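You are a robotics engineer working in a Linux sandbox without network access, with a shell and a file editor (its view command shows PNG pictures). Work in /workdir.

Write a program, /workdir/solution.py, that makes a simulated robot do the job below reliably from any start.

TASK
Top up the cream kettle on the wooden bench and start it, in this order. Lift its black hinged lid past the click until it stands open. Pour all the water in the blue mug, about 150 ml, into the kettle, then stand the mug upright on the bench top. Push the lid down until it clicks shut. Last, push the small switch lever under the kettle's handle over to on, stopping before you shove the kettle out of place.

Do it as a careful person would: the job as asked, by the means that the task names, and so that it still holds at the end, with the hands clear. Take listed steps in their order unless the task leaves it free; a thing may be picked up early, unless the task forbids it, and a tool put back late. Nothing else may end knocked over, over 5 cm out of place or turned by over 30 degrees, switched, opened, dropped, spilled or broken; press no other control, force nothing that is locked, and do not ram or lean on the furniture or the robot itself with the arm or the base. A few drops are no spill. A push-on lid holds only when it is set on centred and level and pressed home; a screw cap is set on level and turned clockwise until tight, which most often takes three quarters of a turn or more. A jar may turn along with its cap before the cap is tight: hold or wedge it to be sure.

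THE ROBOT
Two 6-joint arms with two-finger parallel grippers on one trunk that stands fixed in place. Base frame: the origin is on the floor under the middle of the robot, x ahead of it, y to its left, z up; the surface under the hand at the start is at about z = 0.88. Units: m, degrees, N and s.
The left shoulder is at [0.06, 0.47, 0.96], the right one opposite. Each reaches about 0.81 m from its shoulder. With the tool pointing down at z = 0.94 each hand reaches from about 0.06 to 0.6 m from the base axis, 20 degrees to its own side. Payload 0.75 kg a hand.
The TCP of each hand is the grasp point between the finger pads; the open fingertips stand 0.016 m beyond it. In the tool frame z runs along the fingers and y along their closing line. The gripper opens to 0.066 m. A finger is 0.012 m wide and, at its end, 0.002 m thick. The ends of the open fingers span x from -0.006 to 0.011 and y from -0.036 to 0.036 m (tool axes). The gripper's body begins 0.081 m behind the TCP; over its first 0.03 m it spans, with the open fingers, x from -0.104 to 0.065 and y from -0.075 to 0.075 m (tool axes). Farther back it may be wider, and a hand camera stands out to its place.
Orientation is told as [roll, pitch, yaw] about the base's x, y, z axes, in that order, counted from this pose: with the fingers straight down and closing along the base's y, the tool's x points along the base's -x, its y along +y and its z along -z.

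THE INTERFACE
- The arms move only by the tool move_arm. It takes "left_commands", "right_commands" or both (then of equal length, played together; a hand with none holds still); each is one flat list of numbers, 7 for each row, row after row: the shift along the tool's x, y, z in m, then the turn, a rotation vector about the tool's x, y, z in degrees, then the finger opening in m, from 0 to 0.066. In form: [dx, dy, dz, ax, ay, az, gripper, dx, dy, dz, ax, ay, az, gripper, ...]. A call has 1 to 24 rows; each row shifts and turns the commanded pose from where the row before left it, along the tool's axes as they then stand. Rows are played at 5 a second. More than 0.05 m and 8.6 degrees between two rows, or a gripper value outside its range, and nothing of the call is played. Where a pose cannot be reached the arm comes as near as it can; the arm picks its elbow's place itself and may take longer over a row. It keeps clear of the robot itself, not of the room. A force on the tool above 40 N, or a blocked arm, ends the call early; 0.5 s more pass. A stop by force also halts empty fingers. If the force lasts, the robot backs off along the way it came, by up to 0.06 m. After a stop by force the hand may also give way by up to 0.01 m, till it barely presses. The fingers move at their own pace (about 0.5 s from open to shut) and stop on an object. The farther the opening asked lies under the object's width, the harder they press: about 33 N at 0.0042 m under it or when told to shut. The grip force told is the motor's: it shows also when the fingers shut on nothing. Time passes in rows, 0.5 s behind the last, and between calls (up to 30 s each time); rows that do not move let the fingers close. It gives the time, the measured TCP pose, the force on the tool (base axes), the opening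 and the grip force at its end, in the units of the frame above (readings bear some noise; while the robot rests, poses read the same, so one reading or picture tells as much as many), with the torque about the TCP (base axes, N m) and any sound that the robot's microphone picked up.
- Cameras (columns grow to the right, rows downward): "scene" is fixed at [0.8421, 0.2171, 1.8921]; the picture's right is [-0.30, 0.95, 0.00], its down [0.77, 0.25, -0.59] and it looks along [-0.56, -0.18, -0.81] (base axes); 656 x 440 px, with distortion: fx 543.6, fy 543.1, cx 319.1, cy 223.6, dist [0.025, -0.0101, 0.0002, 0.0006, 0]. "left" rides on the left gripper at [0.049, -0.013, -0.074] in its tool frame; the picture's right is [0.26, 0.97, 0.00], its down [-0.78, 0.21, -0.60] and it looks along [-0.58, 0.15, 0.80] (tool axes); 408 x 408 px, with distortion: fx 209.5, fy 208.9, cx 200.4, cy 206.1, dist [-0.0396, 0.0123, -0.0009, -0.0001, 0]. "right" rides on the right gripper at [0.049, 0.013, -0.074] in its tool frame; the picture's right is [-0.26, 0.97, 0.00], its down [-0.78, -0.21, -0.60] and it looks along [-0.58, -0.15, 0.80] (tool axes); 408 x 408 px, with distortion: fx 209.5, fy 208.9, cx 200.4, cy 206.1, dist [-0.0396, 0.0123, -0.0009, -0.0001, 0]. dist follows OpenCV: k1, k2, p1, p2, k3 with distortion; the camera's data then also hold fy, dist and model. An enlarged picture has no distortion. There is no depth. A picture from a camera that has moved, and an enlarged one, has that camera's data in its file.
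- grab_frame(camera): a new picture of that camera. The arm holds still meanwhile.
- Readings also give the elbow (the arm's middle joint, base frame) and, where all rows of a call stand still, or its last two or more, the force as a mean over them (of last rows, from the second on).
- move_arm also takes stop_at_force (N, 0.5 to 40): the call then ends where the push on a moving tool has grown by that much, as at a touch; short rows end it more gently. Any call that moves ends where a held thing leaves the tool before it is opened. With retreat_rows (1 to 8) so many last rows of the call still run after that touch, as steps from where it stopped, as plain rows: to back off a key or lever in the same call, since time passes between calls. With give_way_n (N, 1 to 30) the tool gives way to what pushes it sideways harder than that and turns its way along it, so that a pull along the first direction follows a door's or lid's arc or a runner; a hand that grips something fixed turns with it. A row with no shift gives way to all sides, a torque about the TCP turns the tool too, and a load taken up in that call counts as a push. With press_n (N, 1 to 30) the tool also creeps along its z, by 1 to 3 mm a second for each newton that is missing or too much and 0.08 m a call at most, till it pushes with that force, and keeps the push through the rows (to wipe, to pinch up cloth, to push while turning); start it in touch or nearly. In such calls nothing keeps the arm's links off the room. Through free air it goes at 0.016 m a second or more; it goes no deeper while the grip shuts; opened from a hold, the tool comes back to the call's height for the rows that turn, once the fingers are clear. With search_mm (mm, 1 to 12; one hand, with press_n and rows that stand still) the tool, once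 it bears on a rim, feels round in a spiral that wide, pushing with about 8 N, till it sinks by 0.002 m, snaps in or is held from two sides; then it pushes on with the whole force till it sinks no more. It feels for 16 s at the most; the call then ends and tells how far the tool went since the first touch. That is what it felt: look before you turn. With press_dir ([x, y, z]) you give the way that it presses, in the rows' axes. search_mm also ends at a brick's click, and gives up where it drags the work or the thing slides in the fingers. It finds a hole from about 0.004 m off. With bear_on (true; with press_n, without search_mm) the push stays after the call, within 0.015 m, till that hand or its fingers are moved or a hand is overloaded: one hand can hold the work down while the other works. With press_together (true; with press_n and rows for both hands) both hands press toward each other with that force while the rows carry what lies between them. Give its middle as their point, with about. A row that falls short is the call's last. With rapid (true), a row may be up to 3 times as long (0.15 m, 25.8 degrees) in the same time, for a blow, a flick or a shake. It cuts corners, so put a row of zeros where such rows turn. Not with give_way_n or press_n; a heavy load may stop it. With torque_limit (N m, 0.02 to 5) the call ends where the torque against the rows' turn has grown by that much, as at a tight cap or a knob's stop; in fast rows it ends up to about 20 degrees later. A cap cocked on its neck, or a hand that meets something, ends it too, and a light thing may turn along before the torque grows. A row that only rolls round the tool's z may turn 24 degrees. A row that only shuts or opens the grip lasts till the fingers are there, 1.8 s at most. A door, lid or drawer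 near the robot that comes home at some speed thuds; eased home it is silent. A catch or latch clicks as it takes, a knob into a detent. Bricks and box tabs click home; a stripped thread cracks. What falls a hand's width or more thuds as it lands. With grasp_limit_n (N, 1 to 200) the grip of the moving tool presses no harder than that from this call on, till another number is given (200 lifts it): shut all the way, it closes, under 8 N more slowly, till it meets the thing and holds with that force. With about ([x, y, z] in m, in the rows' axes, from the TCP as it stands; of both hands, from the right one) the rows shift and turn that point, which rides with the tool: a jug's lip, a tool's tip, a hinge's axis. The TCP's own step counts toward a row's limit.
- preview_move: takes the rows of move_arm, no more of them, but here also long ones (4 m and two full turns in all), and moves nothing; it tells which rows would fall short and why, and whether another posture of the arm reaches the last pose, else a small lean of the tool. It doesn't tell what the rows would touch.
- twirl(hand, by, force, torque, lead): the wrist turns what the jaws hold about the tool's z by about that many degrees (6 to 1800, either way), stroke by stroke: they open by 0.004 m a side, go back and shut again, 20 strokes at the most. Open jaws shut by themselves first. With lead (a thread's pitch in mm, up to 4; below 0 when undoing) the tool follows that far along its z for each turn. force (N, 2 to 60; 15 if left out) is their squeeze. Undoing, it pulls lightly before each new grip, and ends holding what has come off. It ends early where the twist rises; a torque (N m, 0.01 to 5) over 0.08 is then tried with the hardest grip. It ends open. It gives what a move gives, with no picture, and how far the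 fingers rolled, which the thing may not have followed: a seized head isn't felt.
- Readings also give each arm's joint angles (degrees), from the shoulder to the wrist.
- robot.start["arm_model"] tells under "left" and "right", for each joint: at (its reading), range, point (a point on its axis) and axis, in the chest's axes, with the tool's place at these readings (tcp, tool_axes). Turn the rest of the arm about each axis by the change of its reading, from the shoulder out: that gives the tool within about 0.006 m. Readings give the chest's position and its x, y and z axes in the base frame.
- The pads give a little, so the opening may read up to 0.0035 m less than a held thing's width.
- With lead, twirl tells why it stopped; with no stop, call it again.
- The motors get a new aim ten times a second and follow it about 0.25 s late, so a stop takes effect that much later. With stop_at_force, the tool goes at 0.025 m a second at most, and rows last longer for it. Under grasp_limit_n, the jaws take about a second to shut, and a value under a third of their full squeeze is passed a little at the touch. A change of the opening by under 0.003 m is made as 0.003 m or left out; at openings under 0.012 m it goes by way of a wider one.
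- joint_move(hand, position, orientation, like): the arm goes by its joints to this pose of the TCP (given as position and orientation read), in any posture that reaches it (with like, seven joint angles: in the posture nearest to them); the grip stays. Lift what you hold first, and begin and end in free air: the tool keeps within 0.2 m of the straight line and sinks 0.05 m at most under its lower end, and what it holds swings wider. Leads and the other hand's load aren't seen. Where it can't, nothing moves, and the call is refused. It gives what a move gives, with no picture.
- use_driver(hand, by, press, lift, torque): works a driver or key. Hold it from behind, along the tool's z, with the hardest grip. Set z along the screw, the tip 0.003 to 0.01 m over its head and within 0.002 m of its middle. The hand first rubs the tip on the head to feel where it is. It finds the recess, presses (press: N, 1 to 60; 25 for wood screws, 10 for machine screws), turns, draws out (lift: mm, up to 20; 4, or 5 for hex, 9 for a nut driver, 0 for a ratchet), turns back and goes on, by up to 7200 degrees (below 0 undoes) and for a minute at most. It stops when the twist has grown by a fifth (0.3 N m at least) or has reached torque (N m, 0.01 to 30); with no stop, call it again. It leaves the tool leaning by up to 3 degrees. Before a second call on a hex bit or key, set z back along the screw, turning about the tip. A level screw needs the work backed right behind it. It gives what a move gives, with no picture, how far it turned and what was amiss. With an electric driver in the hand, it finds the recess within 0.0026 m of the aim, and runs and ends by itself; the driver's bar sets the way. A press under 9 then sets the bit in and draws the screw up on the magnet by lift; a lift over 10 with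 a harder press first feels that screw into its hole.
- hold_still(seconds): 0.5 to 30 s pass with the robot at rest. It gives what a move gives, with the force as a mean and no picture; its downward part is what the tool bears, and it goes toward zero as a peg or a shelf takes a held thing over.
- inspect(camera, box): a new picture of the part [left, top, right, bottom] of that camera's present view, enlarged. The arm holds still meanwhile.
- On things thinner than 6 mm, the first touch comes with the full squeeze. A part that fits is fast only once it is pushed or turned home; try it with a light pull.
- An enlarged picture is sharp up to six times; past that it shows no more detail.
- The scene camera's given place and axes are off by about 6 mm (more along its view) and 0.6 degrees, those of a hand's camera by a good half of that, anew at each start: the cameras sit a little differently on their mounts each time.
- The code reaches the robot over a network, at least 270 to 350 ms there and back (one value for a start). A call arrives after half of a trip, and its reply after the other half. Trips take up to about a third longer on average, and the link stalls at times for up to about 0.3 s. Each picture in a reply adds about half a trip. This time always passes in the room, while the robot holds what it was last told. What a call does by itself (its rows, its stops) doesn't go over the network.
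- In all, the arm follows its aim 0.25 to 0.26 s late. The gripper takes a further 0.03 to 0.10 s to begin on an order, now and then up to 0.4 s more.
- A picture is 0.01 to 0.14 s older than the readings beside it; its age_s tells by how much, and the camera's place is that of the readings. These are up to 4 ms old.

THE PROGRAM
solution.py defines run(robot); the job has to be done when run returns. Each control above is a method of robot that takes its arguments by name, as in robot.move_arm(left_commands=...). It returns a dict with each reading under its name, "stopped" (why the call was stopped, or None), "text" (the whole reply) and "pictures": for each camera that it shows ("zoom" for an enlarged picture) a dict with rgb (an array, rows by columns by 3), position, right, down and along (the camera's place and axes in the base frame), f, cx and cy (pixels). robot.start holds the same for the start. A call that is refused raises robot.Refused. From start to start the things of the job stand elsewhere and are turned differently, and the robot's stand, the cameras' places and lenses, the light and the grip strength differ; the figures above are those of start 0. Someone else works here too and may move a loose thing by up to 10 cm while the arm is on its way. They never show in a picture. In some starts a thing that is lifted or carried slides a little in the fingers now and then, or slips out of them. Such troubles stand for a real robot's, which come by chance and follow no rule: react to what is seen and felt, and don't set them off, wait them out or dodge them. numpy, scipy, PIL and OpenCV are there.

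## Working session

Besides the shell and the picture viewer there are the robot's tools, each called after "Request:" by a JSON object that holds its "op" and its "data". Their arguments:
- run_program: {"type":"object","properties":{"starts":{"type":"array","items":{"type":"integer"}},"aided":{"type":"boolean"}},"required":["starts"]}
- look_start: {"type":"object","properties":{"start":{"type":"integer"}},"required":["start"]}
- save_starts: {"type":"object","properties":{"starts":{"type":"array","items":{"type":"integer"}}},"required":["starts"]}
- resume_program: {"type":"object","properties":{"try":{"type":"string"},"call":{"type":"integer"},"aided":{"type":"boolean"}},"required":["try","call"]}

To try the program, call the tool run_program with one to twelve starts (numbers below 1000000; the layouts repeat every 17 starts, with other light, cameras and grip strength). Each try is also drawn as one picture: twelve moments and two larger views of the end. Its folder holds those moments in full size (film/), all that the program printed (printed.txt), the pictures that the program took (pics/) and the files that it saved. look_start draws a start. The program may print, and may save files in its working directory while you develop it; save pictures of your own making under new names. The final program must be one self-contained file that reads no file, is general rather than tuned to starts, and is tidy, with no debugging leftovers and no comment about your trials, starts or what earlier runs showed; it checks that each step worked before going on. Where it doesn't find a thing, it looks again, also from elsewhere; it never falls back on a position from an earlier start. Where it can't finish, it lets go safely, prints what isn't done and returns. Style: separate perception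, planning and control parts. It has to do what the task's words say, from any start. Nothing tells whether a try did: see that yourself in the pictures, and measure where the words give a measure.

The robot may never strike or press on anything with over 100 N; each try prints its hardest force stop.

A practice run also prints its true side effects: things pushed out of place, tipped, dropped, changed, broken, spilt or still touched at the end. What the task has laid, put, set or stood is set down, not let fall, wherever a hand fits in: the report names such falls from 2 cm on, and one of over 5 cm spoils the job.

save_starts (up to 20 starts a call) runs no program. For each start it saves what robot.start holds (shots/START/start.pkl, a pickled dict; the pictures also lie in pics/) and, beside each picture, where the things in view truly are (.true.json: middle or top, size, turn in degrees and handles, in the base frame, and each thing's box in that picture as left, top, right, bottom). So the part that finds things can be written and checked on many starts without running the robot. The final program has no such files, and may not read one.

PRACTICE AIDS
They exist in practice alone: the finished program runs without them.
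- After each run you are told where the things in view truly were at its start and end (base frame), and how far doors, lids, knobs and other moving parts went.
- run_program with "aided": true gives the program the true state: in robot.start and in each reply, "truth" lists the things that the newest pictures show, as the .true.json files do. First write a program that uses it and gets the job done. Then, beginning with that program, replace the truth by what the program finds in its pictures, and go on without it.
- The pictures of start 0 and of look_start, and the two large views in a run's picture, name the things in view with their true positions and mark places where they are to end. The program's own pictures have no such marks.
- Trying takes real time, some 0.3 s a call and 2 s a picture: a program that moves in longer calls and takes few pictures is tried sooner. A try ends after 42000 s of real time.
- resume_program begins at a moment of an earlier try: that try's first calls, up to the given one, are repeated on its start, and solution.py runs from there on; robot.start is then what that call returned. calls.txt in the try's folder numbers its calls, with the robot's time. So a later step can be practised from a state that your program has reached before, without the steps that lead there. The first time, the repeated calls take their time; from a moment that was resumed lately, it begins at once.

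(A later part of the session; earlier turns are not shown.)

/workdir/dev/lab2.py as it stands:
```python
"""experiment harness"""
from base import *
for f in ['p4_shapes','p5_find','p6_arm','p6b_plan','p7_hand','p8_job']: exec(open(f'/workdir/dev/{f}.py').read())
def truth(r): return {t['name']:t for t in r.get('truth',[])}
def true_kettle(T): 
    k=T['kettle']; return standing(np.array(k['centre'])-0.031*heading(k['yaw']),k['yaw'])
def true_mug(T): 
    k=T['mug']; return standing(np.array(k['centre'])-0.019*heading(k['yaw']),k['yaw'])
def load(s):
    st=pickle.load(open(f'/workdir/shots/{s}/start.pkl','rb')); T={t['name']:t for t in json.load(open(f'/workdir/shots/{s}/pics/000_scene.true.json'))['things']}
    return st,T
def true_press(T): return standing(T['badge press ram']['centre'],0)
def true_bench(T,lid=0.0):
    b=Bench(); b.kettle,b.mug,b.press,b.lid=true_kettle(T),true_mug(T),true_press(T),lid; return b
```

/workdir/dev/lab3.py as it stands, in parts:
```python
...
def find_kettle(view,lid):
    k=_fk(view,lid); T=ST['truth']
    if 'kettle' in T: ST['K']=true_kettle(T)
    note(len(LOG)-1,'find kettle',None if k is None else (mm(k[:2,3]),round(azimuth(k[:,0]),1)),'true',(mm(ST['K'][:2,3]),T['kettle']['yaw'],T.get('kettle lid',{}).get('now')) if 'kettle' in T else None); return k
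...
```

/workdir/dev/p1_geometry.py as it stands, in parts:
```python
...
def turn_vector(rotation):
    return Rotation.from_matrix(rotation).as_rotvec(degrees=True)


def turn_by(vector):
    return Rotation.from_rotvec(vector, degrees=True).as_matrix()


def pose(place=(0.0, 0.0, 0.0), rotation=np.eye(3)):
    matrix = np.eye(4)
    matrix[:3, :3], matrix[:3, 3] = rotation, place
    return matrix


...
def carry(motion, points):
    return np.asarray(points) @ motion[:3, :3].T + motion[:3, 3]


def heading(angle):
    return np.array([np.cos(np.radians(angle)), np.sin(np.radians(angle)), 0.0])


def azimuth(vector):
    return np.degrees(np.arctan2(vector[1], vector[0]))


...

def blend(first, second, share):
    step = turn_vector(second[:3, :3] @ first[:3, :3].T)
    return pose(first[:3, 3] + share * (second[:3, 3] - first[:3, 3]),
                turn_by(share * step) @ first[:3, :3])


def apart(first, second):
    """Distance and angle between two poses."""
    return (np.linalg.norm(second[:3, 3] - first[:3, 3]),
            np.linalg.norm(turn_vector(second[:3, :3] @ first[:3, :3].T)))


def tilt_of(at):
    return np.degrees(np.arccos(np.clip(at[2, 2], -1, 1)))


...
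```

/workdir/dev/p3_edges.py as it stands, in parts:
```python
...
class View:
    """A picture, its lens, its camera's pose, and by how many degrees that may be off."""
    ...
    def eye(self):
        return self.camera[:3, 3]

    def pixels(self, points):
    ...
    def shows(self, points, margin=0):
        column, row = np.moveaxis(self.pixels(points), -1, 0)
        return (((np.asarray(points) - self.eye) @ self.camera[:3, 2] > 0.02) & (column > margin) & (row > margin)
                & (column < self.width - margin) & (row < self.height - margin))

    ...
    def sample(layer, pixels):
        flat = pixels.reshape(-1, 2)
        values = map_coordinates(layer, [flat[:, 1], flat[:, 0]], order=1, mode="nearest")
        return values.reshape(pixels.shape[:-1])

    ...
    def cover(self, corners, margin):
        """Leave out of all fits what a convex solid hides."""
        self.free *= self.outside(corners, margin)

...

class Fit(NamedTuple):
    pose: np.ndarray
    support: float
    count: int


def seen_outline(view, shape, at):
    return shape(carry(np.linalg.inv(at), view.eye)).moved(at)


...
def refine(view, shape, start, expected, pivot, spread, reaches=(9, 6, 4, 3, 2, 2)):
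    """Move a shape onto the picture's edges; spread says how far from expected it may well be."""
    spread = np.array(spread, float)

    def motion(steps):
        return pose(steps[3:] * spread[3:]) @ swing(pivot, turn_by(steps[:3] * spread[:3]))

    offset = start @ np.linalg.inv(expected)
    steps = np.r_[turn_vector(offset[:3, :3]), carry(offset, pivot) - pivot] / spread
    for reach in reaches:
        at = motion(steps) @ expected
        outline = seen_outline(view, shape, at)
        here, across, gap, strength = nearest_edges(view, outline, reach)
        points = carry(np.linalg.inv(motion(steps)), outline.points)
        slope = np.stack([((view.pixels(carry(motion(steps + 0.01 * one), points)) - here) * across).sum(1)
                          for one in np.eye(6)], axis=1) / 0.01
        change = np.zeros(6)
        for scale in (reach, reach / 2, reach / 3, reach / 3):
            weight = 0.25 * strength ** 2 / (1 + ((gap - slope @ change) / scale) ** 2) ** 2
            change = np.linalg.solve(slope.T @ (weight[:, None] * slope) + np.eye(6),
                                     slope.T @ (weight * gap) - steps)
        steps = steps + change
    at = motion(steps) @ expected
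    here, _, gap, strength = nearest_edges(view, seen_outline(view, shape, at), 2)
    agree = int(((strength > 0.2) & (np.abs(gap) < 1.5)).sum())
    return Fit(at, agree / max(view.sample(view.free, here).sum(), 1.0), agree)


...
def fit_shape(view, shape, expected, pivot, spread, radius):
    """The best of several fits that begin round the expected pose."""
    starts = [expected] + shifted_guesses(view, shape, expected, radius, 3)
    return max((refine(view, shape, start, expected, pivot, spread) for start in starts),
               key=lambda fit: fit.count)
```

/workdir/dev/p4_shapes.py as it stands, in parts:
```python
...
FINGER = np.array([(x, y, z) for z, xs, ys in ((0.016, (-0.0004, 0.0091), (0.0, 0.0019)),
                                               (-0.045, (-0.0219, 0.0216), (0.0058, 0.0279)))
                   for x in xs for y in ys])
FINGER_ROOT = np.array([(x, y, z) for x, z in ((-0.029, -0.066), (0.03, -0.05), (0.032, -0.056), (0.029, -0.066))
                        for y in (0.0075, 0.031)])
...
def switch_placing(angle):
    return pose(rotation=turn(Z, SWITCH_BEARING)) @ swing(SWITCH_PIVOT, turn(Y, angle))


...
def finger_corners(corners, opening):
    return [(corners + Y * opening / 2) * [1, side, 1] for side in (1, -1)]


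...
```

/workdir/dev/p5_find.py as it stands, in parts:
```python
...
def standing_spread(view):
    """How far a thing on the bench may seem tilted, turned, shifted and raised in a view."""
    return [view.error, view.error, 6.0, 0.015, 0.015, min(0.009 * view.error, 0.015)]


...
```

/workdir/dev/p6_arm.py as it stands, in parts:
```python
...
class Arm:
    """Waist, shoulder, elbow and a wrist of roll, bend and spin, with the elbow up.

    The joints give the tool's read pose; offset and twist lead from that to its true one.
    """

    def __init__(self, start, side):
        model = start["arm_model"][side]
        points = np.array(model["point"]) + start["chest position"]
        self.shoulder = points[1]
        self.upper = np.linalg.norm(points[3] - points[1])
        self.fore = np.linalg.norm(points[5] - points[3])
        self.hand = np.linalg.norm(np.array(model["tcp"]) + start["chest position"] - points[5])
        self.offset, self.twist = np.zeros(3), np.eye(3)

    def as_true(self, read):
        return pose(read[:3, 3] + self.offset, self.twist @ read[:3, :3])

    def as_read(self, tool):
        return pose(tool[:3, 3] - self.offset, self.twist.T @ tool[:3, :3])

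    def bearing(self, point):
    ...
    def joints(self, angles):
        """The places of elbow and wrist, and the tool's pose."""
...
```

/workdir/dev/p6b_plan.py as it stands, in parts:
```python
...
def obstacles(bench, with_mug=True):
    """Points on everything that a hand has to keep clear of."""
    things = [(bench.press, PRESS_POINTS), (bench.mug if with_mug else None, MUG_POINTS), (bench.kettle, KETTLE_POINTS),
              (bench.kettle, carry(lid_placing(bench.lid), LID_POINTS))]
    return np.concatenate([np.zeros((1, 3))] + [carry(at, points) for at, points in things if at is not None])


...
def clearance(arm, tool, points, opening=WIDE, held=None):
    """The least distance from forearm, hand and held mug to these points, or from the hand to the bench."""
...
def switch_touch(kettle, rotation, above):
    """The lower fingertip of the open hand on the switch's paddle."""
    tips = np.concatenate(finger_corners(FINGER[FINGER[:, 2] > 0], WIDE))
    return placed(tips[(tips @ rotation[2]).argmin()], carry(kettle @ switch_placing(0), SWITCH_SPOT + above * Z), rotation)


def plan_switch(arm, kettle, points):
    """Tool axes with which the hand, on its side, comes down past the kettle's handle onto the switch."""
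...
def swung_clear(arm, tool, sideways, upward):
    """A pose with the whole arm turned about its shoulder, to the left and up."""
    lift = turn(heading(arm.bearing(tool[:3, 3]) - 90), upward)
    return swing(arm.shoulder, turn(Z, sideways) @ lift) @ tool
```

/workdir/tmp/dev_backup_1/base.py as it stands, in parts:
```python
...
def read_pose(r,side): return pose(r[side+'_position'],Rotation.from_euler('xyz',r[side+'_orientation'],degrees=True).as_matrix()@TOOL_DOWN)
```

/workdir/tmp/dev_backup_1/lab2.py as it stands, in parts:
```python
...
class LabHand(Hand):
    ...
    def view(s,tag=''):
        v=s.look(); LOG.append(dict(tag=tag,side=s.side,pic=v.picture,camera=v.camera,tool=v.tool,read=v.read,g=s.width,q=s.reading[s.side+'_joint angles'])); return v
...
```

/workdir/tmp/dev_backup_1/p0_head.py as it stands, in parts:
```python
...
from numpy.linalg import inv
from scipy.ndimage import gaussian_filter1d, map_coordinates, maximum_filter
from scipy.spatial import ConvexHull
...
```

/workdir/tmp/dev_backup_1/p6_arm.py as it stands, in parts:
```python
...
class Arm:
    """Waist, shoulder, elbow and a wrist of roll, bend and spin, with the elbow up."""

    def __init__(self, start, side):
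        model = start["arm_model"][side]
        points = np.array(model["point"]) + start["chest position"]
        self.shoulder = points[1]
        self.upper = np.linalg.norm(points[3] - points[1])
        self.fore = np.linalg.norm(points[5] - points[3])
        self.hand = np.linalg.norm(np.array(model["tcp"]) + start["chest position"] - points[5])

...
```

View /workdir/tmp/a.png

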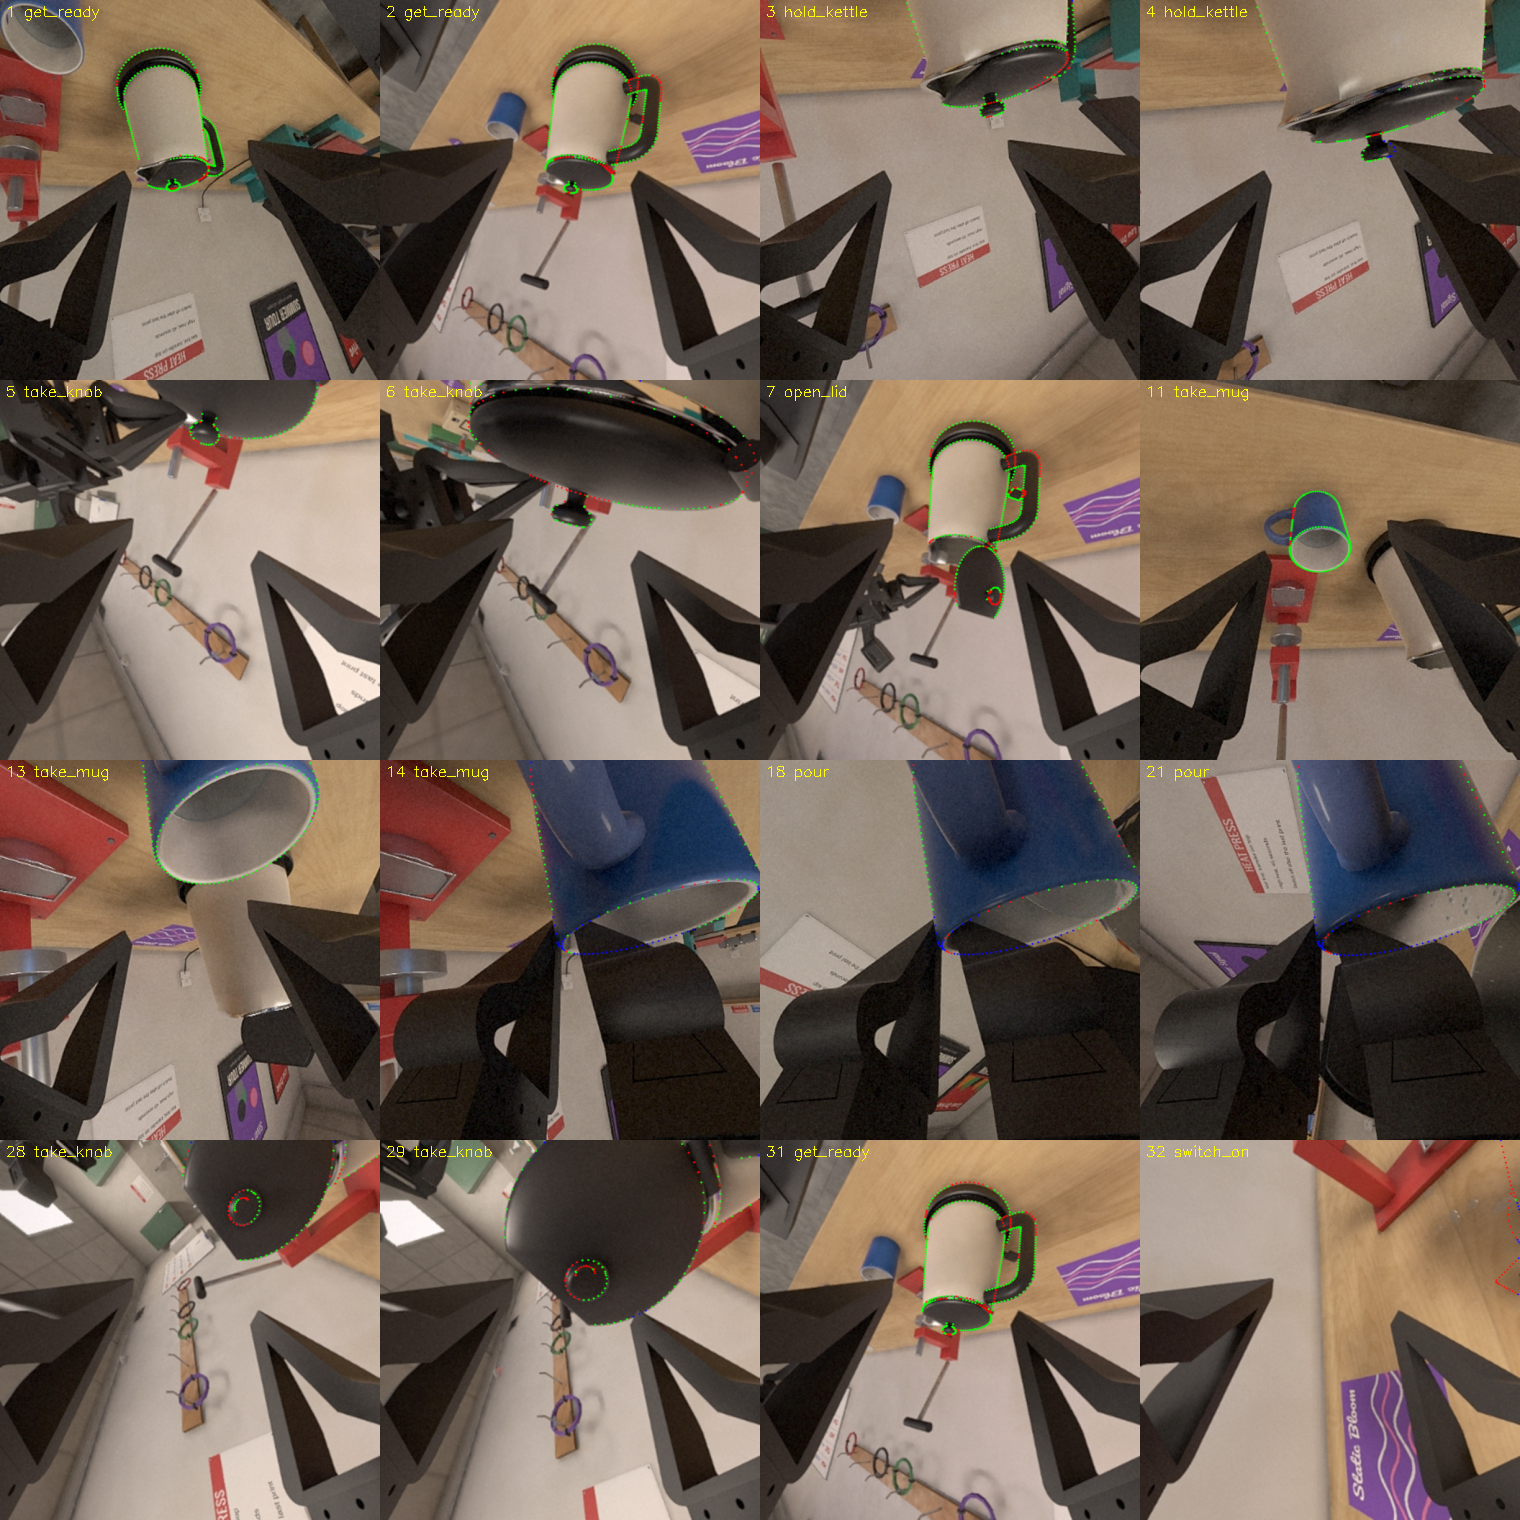

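```bash
cd /workdir; mkdir -p tmp/dev_backup_2 && cp dev/*.py tmp/dev_backup_2/
python3 - <<'E'
import re
def sub(f,a,b):
    s=open(f).read(); assert s.count(a)==1,(f,a,s.count(a)); open(f,'w').write(s.replace(a,b))
f='dev/p1_geometry.py'
sub(f,'''def blend(first, second, share):
    step = turn_vector(second[:3, :3] @ first[:3, :3].T)
    return pose(first[:3, 3] + share * (second[:3, 3] - first[:3, 3]),
                turn_by(share * step) @ first[:3, :3])


def apart(first, second):
    """Distance and angle between two poses."""
    return (np.linalg.norm(second[:3, 3] - first[:3, 3]),
            np.linalg.norm(turn_vector(second[:3, :3] @ first[:3, :3].T)))
''','''def step_between(first, second):
    """The turn and the shift, in base axes, that lead from one pose to another."""
    return np.r_[turn_vector(second[:3, :3] @ first[:3, :3].T), second[:3, 3] - first[:3, 3]]


def nudged(at, step):
    return pose(at[:3, 3] + step[3:], turn_by(step[:3]) @ at[:3, :3])


def blend(first, second, share):
    return nudged(first, share * step_between(first, second))


def apart(first, second):
    """Distance and angle between two poses."""
    step = step_between(first, second)
    return np.linalg.norm(step[3:]), np.linalg.norm(step[:3])
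''')
f='dev/p3_edges.py'
sub(f,'''class Fit(NamedTuple):
    pose: np.ndarray
    support: float
    count: int
''','''class Fit(NamedTuple):
    """A shape's pose, the share and number of its edge points that agree, and the pose's covariance."""
    pose: np.ndarray
    support: float
    count: int
    doubt: np.ndarray
''')
sub(f,'''            change = np.linalg.solve(slope.T @ (weight[:, None] * slope) + np.eye(6),
                                     slope.T @ (weight * gap) - steps)
''','''            evidence = slope.T @ (weight[:, None] * slope)
            change = np.linalg.solve(evidence + np.eye(6), slope.T @ (weight * gap) - steps)
''')
sub(f,'''    return Fit(at, agree / max(view.sample(view.free, here).sum(), 1.0), agree)
''','''    return Fit(at, agree / max(view.sample(view.free, here).sum(), 1.0), agree,
               inv(evidence + 0.1 * np.eye(6)) * np.outer(spread, spread))
''')
s=open(f).read().replace('np.linalg.inv(','inv('); open(f,'w').write(s)
f='dev/p4_shapes.py'; s=open(f).read().replace('np.linalg.inv(','inv('); open(f,'w').write(s)
f='dev/p6_arm.py'
sub(f,'''    """Waist, shoulder, elbow and a wrist of roll, bend and spin, with the elbow up.

    The joints give the tool's read pose; offset and twist lead from that to its true one.
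    """
''','''    """Waist, shoulder, elbow and a wrist of roll, bend and spin, with the elbow up."""
''')
sub(f,'''        self.offset, self.twist = np.zeros(3), np.eye(3)

    def as_true(self, read):
        return pose(read[:3, 3] + self.offset, self.twist @ read[:3, :3])

    def as_read(self, tool):
        return pose(tool[:3, 3] - self.offset, self.twist.T @ tool[:3, :3])
''','')
open(f,'a').write('''

class CalibratedArm(Arm):
    """An arm that learns from sightings how its tool's true pose differs from the read one.

    A Kalman filter holds the joints' offsets, a shift of the shoulder, a misplacement of
    the tool, and the rest of the error at the last sighting.
    """

    JOINTS, SHOULDER, TOOL, REST = slice(0, 6), slice(6, 9), slice(9, 15), slice(15, 21)
    SPREAD = np.r_[[1.5] * 3, [3.0] * 3, 0.01, 0.01, 0.004, [0.5] * 3, [0.003] * 3, [0.8] * 3, [0.003] * 3]

    def __init__(self, start, side):
        super().__init__(start, side)
        self.errors, self.doubt = np.zeros(len(self.SPREAD)), np.diag(self.SPREAD ** 2)

    def with_errors(self, read, errors):
        tool = self.joints(self.angles(read) + errors[self.JOINTS])[2] @ nudged(np.eye(4), errors[self.TOOL])
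        return nudged(pose(errors[self.SHOULDER]) @ tool, errors[self.REST])

    def as_true(self, read):
        return self.with_errors(read, self.errors)

    def as_read(self, tool):
        tool = pose(-self.errors[self.SHOULDER]) @ nudged(tool, -self.errors[self.REST])
        angles = self.angles(tool @ inv(nudged(np.eye(4), self.errors[self.TOOL])))
        return self.joints(angles - self.errors[self.JOINTS])[2]

    def slope(self, read):
        """How the true pose changes with each of the errors."""
        tool = self.as_true(read)
        return np.stack([step_between(tool, self.with_errors(read, self.errors + change)) / change.sum()
                         for change in np.diag(0.01 * self.SPREAD)], axis=1)

    def spread(self, read):
        """How far the tool may well be turned and shifted from where it is taken to be."""
        slope = self.slope(read)
        return np.sqrt(np.diag(slope @ self.doubt @ slope.T))

    def note_sighting(self, read, tool, doubt):
        self.errors[self.REST] = 0.0
        slope = self.slope(read)
        gain = self.doubt @ slope.T @ inv(slope @ self.doubt @ slope.T + doubt)
        self.errors = self.errors + gain @ step_between(self.as_true(read), tool)
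        lasting = (self.doubt - gain @ slope @ self.doubt)[:self.REST.start, :self.REST.start]
        self.doubt = block_diag(lasting, self.doubt[self.REST, self.REST])
''')
sub('dev/p0_head.py','from scipy.ndimage','from scipy.linalg import block_diag\nfrom scipy.ndimage')
E
cat > dev/tcal.py <<'E'
from lab2 import *
np.set_printoptions(precision=1)
for run in sys.argv[1:]:
  for side in SIDES:
    L=pickle.load(open(f'/workdir/runs/{run}/log.pkl','rb')); s=int(run.split('start')[1]); st,T0=load(s%17); A=CalibratedArm(st,side); K=true_kettle(T0); print(run,side)
    for i,l in enumerate(L):
        if 'kettle' in l['truth']: K=true_kettle(l['truth'])
        if l['side']!=side or 'fit' not in l or l['support']<0.5 or l['count']<20: continue
        read=l['read']; tool=A.as_true(read); assert apart(A.as_read(tool),read)[0]<1e-6
        loc=inv(l['tool'])@l['fit']
        if l['held'] is not None or l['tag'] in('take_mug','stand_mug'):
            if 'mug' not in l['truth']: continue
            m=l['truth']['mug']; c=carry(tool@loc,[0.019,0,0.0475]) if l['held'] is not None else carry(tool@loc,[0,0,.095])-0.0475*Z+0.019*heading(m['yaw'])
            print('   ',i,l['tag'],'mug err',(c-l['kettle'][:3,3]-(m['centre']-K[:3,3]))*1000,'tilt %.1f true %d'%(tilt_of(tool@loc),m['tilt'])); continue
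        v=View(l['pic'],3.0); v.camera=tool@l['mount']
        for f in finger_corners(np.r_[FINGER,FINGER_ROOT],l['g']): v.cover(carry(tool,f),3)
        far=l['count']>150; sp=A.spread(read)
        f=fit_shape(v,partial(kettle_outline,lid=None if far else l['lid'],switch=None if far else 0),l['kettle'],tool[:3,3],1.5*sp,45)
        meas=l['kettle']@inv(f.pose)@tool; A.note_sighting(read,meas,f.doubt); sc=np.r_[1,1,1,1e3,1e3,1e3]
        print('   ',i,l['tag'],'%.2f %d'%(f.support,f.count),'spread',sp*sc,'innov',step_between(tool,meas)*sc,'left',step_between(A.as_true(read),meas)*sc,'rest',A.errors[15:]*sc)
    print('   ',A.errors[:6],A.errors[6:9]*1000,A.errors[9:15]*sc)
E
cd dev; python3 tcal.py 015_start0 015_start11
```

```text
015_start0 left
    2 get_ready 0.81 223 spread [ 3.7  3.4  3.3 18.6 16.5 18.2] innov [-1.   2.3  0.5  0.4 -5.3 -1.4] left [ 0.1  0.2 -0.1  1.3 -0.4  0.1] rest [-0.   0.1  0.   0.2 -0.1  0. ]
    5 take_knob 0.84 59 spread [1.3 1.4 1.2 8.  6.7 5.3] innov [-0.1  0.4 -0.1 -1.4 -0.4  3.6] left [ 0.2  0.3 -0.   0.2  0.1  0.8] rest [-0.1  0.1 -0.  -0.2 -0.   0.9]
    6 take_knob 0.61 79 spread [1.2 1.1 1.1 4.8 4.8 4.3] innov [ 0.4  0.3 -0.   0.6 -2.1 -0.5] left [ 0.1  0.1  0.1 -0.  -0.   0. ] rest [ 0.1  0.1 -0.   0.  -0.7  0.1]
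    7 open_lid 0.79 215 spread [1.  1.  1.2 4.2 4.2 3.7] innov [ 0.2  0.5  1.2 -0.  -0.7 -1.7] left [ 0.   0.2  0.4  0.1 -1.2  0.4] rest [ 0.2  0.3  0.4  0.1 -0.  -1.4]
    27 get_ready 0.77 209 spread [0.9 0.9 1.1 4.  3.8 3.6] innov [-0.3  0.1 -0.   0.5 -0.6  1.1] left [-0.   0.1  0.1  0.4 -0.4  0.1] rest [-0.1  0.2  0.1  0.1 -0.2 -0.3]
    28 take_knob 0.62 55 spread [1.1 1.2 1.3 5.  4.5 5. ] innov [-0.2  0.3 -0.2 -1.2  0.5  1. ] left [-0.1  0.2  0.2 -0.2  0.4 -0.1] rest [-0.1  0.2 -0.1 -0.4  0.2  0.2]
    29 take_knob 0.65 66 spread [1.  1.  1.1 3.7 3.8 3.9] innov [-0.2 -0.1 -0.2 -0.8  1.7  0.4] left [-0.1 -0.  -0.1  0.1  0.2 -0.1] rest [-0.1  0.2 -0.1 -0.9  1.1  0.4]
    31 get_ready 0.77 209 spread [0.9 0.9 1.  3.6 3.6 3.4] innov [ 0.6  0.   0.   0.5 -0.8 -0.1] left [ 0.1  0.  -0.   0.1 -0.3  0.3] rest [ 0.3  0.1 -0.  -0.4  0.5 -0. ]
    34 get_ready 0.77 210 spread [0.9 0.9 0.9 3.5 3.5 3.4] innov [ 0.4 -0.2 -0.2  0.8 -1.4 -0.1] left [ 0.2  0.  -0.1  0.4 -0.7  0.2] rest [ 0.4 -0.1 -0.1 -0.1 -0.2 -0.3]
    37 get_ready 0.78 211 spread [0.9 0.9 0.9 3.5 3.4 3.3] innov [ 0.1  0.1 -0.2  0.2 -1.1  0.3] left [ 0.2  0.  -0.1  0.4 -0.7  0.2] rest [ 0.2 -0.  -0.1 -0.3 -0.5 -0.2]
    40 get_ready 0.77 210 spread [0.9 0.9 0.9 3.4 3.4 3.3] innov [ 0.2  0.1 -0.2  0.1 -0.6  0.5] left [ 0.2 -0.  -0.1  0.2 -0.5  0.2] rest [ 0.2  0.  -0.2 -0.4 -0.4 -0. ]
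    [ 0.2 -0.1  0.  -1.5  0.5 -1.9] [ 1.5 -3.6  0.3] [ 0.   0.1 -0.1 -1.7 -0.7  1. ]
015_start0 right
    1 get_ready 0.96 231 spread [ 3.7  3.5  3.3 16.  16.2 15.3] innov [ 3.1  1.4  3.3 -9.4 -6.7  4.9] left [ 0.6  0.   0.6  1.6 -4.7 -1.5] rest [ 0.2  0.2  0.2  0.  -0.5  0.2]
    3 hold_kettle 0.77 117 spread [1.3 1.2 1.3 7.  7.5 5.3] innov [  0.4   0.   -0.1   6.6 -12.9  -3.2] left [ 0.1 -0.   0.2  0.4 -0.5 -0.4] rest [ 0.   0.1  0.2  0.9 -2.  -0.7]
    4 hold_kettle 0.86 98 spread [1.1 1.  1.1 4.3 4.7 4.2] innov [ 0.6  0.2  0.1 -0.6  0.3 -0.8] left [ 0.2  0.   0.3  0.4 -0.4 -0.2] rest [ 0.2  0.1  0.  -0.  -0.4 -0.6]
    9 get_ready 0.94 226 spread [1.  0.9 1.1 4.1 4.5 3.8] innov [-0.2 -0.1  0.4 -0.4 -0.5  1. ] left [ 0.1 -0.   0.1  0.1 -0.7 -0. ] rest [ 0.   0.   0.2 -0.3 -0.1  0.3]
    11 take_mug mug err [-0.9 -1.1  6.9] tilt 1.8 true 0
    12 take_mug mug err [ 0.9 -5.6  8.4] tilt 3.0 true 0
    13 take_mug mug err [ 3.9 -2.3  5.2] tilt 0.7 true 0
    14 take_mug mug err [ 3.9 -2.   2.1] tilt 3.0 true 3
    15 pour mug err [-0.2  1.3  5.5] tilt 22.9 true 23
    16 pour mug err [-1.   1.4  4.3] tilt 40.1 true 40
    17 pour mug err [-0.4  1.3  4.5] tilt 49.4 true 49
    18 pour mug err [-0.5  1.6  3.7] tilt 58.9 true 59
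    19 pour mug err [-0.4  2.2  3.5] tilt 70.3 true 70
    20 pour mug err [0.2 2.9 3.5] tilt 83.5 true 83
    21 pour mug err [-0.5  2.   3.7] tilt 105.1 true 105
    22 release_mug mug err [0.3 1.9 5.2] tilt 22.8 true 23
    23 release_mug mug err [ 5.5 -1.9  3.9] tilt 1.4 true 1
    24 stand_mug mug err [-0.7 -1.3  5.4] tilt 2.0 true 0
    [-0.7 -0.6 -0.1  4.7 -0.8 -2.2] [  2.  -14.7  -0.1] [-0.2 -0.1 -0.1  0.7 -1.1 -0.7]
015_start11 left
    2 get_ready 0.75 204 spread [ 3.7  3.5  3.3 17.8 17.  17.8] innov [-0.1 -0.2 -3.6  8.   6.5 -1.8] left [-0.1  0.3 -0.9  3.9  2.8 -0.7] rest [-0.1  0.  -0.3  0.4  0.5 -0.2]
    5 take_knob 0.94 67 spread [1.3 1.3 1.2 8.3 7.2 5.4] innov [0.1 0.7 0.5 6.8 7.5 2.9] left [ 0.   0.4 -0.5  1.   0.7  0.8] rest [0.1 0.1 0.1 0.4 1.1 0.7]
    6 take_knob 0.73 66 spread [1.2 1.1 1.1 4.6 4.8 4.3] innov [-0.4 -0.1 -0.1  0.2 -0.5 -0.4] left [-0.1  0.  -0.   0.   0.   0. ] rest [-0.1  0.   0.   0.3  0.2  0.2]
    7 open_lid 0.67 181 spread [1.  1.  1.2 4.3 4.3 3.7] innov [ 0.2  0.3  0.5 -0.7 -1.8 -3.5] left [-0.   0.   0.3 -0.4 -0.8 -0.4] rest [ 0.1  0.2  0.1 -0.  -0.4 -2. ]
    27 get_ready 0.76 207 spread [0.9 0.9 1.1 4.2 3.9 3.6] innov [-0.3 -0.1 -0.4  0.   0.6  1.9] left [-0.   0.  -0.1  0.2  0.4 -0.1] rest [-0.1  0.1 -0.1 -0.2 -0.1  0. ]
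    28 take_knob 0.53 36 spread [1.1 1.3 1.3 4.9 5.3 5.7] innov [-0.6 -0.1  0.1  0.4 -0.   5. ] left [-0.   0.5  0.1  0.3 -0.1  0.1] rest [-0.2 -0.   0.1  0.4 -0.   1.2]
    29 take_knob 0.55 54 spread [1.  1.1 1.1 3.8 4.  4. ] innov [-0.1  0.1 -0.2 -0.6  0.3 -0. ] left [-0.1  0.1 -0.1  0.1  0.2 -0. ] rest [-0.1  0.  -0.  -0.1  0.   0.7]
    31 get_ready 0.69 179 spread [0.9 0.9 1.  3.6 3.8 3.5] innov [ 0.1 -0.3  0.2 -0.4  1.1 -2.7] left [-0.1 -0.2 -0.  -0.8  0.5 -0.8] rest [ 0.1 -0.   0.2  0.2  0.4 -0.9]
    [ 1.3 -0.2  0.1 -2.5 -0.1  3.5] [ 4.1  6.  -1.3] [-0.  -0.2  0.1 -1.  -0.4  1.6]
015_start11 right
    1 get_ready 0.90 217 spread [ 3.6  3.5  3.3 16.9 16.9 16.8] innov [-0.2 -0.5 -0.1 13.5 -0.  -6.2] left [ 0.1  0.   0.1  0.6 -1.  -0.5] rest [ 0.1 -0.   0.   0.4 -0.  -0.3]
    3 hold_kettle 0.78 124 spread [1.3 1.2 1.2 6.4 7.4 5.1] innov [-0.1  0.8  1.   2.9  7.6  2. ] left [-0.1 -0.   0.3  1.1  0.3 -0. ] rest [0.1 0.3 0.3 0.7 1.1 0.4]
    4 hold_kettle 0.85 107 spread [1.1 1.  1.1 4.4 4.4 4.1] innov [-0.2  0.1 -0.1  1.1  2.3  0.9] left [-0.1  0.   0.3  0.4  0.1  0. ] rest [ 0.   0.2 -0.   0.7  1.5  0.6]
    9 get_ready 0.84 199 spread [0.9 0.9 1.1 4.1 4.3 3.7] innov [-1.  -0.3  0.1  0.5 -1.5 -2.2] left [-0.2  0.   0.1  0.7  0.8  0. ] rest [-0.6 -0.1 -0.   0.1 -0.4 -1.2]
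    11 take_mug mug err [-1.4 -2.5  3.1] tilt 2.0 true 0
    12 take_mug mug err [ 4.3 -8.9  0.4] tilt 2.1 true 0
    13 take_mug mug err [ 3.9 -8.1 -0.5] tilt 2.3 true 0
    14 take_mug mug err [  5.8 -12.4  -1.6] tilt 5.2 true 4
    15 pour mug err [-4.5 -7.9 -1.4] tilt 25.6 true 25
    16 pour mug err [-4.9 -5.8 -2.5] tilt 41.9 true 41
    17 pour mug err [-5.7 -5.8 -2.2] tilt 52.7 true 53
    18 pour mug err [-4.9 -5.6 -3.8] tilt 63.9 true 64
    19 pour mug err [-5.3 -7.1 -4.2] tilt 76.2 true 77
    20 pour mug err [-4.6 -6.9 -4.2] tilt 90.0 true 90
    21 pour mug err [-4.5 -6.2 -6.1] tilt 112.3 true 113
    22 release_mug mug err [-4.  -7.2 -0.8] tilt 21.5 true 22
    23 release_mug mug err [ 7.7 -6.2 -2.1] tilt 7.0 true 7
    24 stand_mug mug err [-2.  -2.7  2.1] tilt 1.9 true 0
    [ 0.6  0.5 -0.2 -1.1  0.4  0.7] [12.3  2.6 -0.2] [-0.   0.1  0.  -0.5 -0.4  1.6]
```

```bash
cd /workdir/dev; cat tfind.py; cat > t3.py <<'E'
from lab2 import *
for s in range(17):
    st,T=load(s); K=true_kettle(T); o=f'{s}'
    for lid in (0,None):
        v=View(st['pictures']['scene']); k=find_kettle(v,lid)
        if k is None: o+=' | None'; continue
        f=refine(v,partial(kettle_outline,lid=lid,switch=None),k,k,k[:3,3],standing_spread(v))
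        o+=f' | {np.round((k-K)[:2,3]*1000,1)} {azimuth(k[:,0]):.1f} sup {f.support:.2f} {f.count}'
    print(o)
E
python3 t3.py
cat > t4.py <<'E'
from lab2 import *
def visible(st,side,tool,shape,at):
    v=View(st['pictures'][side]); mount=inv(read_pose(st,side))@v.camera; v.camera=tool@mount
    for f in finger_corners(np.r_[FINGER,FINGER_ROOT],WIDE): v.cover(carry(tool,f),3)
    o=seen_outline(v,shape,at); return int((v.sample(v.free,v.pixels(o.points))*v.shows(o.points)).sum()),v,mount
for s in (0,11,8,12,5):
    st,T=load(s); b=true_bench(T); K=b.kettle; L=CalibratedArm(st,'left'); pts=obstacles(b); rot=plan_switch(L,K,pts); o=f'{s}'
    for sw,up,back in ((3,8,0.06),(3,8,0.12),(0,8,0.12),(2,5,0.08),(0,6,0.16),(3,4,0),(3,4,0.03),(1.5,2,0)):
        t=swung_clear(L,switch_touch(K,rot,0.012)@pose(-back*Z),sw,up); n,v,m=visible(st,'left',t,kettle_outline,K)
        o+=f' |{sw},{up},{back}: n{n} {v.pixels(carry(K@switch_placing(0),SWITCH_SPOT)).astype(int)} c{clearance(L,t,pts)*1000:.0f}'
    print(o)
E
python3 t4.py
```

```text
from lab2 import *
np.set_printoptions(precision=1)
for s in eval(sys.argv[1]):
    st,T=load(s); K=true_kettle(T); M=true_mug(T); P=true_press(T); t=time.time()
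    v=View(st['pictures']['scene']); k=find_kettle(v,0); t1=time.time()-t
    if k is None: print(s,'no kettle'); continue
    d=(k-K)[:3,3]; hide_kettle(v,k); p=find_press(v); t2=time.time()-t; m=find_mug(v)
    o=f'{s} k {d[:2]*1000} yaw {azimuth(k[:,0])-90:.1f} | press {None if p is None else ((p-P)[:2,3]-d[:2])*1000} | mug '
    if m is not None: 
        h=handle_scores(v,m); o+=f'{((m-M)[:2,3]-d[:2])*1000} handle {wrap(h.argmax()-T["mug"]["yaw"]):.0f} {h.max():.2f}'
    print(o,'%.1f %.1f %.1f'%(t1,t2,time.time()-t))
0 | [-3.4 -8.8] 90.5 sup 0.75 291 | [-3.5 -8.9] 90.3 sup 0.83 234
1 | [1.1 6.9] 89.8 sup 0.70 282 | [1.1 7.1] 89.9 sup 0.81 236
2 | [-7.1 -8.2] 90.2 sup 0.72 291 | [-6.8 -7.4] 89.9 sup 0.75 219
3 | [-1.1 -2.3] 89.8 sup 0.69 272 | [-1.4 -1.8] 90.5 sup 0.74 214
4 | [ 3.6 -6.4] 90.4 sup 0.74 291 | [ 3.8 -6.1] 89.9 sup 0.76 216
5 | [ 8.3 13.3] 90.6 sup 0.51 204 | [ 7.7 11.2] 90.4 sup 0.51 150
6 | [-4.  -6.7] 89.8 sup 0.72 289 | [-4.  -6.4] 89.5 sup 0.76 223
7 | [18.   9.5] 90.8 sup 0.76 311 | [17.9  9.8] 91.1 sup 0.79 232
8 | [  2.1 -13.1] 91.2 sup 0.71 271 | [  3.5 -12.9] 92.2 sup 0.75 211
9 | [-7.4 -3.4] 89.5 sup 0.69 275 | [-7.5 -2.8] 89.7 sup 0.77 227
10 | [-11.7  -9.5] 89.6 sup 0.71 287 | [-11.6  -9.8] 89.8 sup 0.76 221
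11 | [8.5 6.4] 90.5 sup 0.77 310 | [8.6 7.3] 90.7 sup 0.82 238
12 | [ -4.2 -12.7] 89.3 sup 0.74 297 | [ -4.3 -13.3] 89.2 sup 0.79 233
13 | [-9.1 10.6] 89.7 sup 0.79 316 | [-8.5 12.2] 89.3 sup 0.84 248
14 | [ 1.8 -3.9] 90.2 sup 0.60 242 | [ 2.3 -3.8] 90.4 sup 0.58 170
15 | [ 3.6 -8.8] 90.4 sup 0.73 288 | [ 3.4 -9.2] 89.7 sup 0.79 225
16 | [ 5.2 -6.8] 89.9 sup 0.73 295 | [ 4.9 -6.2] 90.2 sup 0.80 236
0 |3,8,0.06: n91 [333 143] c56 |3,8,0.12: n114 [308 125] c75 |0,8,0.12: n197 [295 154] c45 |2,5,0.08: n96 [298 138] c52 |0,6,0.16: n233 [273 138] c62 |3,4,0: n74 [343 155] c27 |3,4,0.03: n80 [322 139] c28 |1.5,2,0: n75 [310 175] c14
11 |3,8,0.06: n90 [331 138] c54 |3,8,0.12: n115 [307 122] c73 |0,8,0.12: n194 [297 151] c43 |2,5,0.08: n96 [298 134] c51 |0,6,0.16: n228 [275 136] c61 |3,4,0: n74 [341 149] c24 |3,4,0.03: n79 [320 134] c25 |1.5,2,0: n70 [311 169] c12
8 |3,8,0.06: n111 [311 121] c84 |3,8,0.12: n151 [289 107] c105 |0,8,0.12: n199 [294 132] c81 |2,5,0.08: n120 [284 123] c83 |0,6,0.16: n213 [272 122] c100 |3,4,0: n92 [311 141] c45 |3,4,0.03: n100 [295 128] c55 |1.5,2,0: n94 [296 165] c36
12 |3,8,0.06: n98 [316 151] c61 |3,8,0.12: n141 [295 133] c80 |0,8,0.12: n197 [286 159] c52 |2,5,0.08: n102 [289 143] c58 |0,6,0.16: n213 [268 142] c70 |3,4,0: n81 [326 162] c35 |3,4,0.03: n87 [308 146] c39 |1.5,2,0: n68 [303 177] c24
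5 |3,8,0.06: n100 [318 155] c66 |3,8,0.12: n125 [297 135] c87 |0,8,0.12: n199 [284 161] c58 |2,5,0.08: n102 [289 145] c64 |0,6,0.16: n214 [266 143] c76 |3,4,0: n83 [330 166] c42 |3,4,0.03: n88 [312 149] c46 |1.5,2,0: n70 [303 180] c29
```

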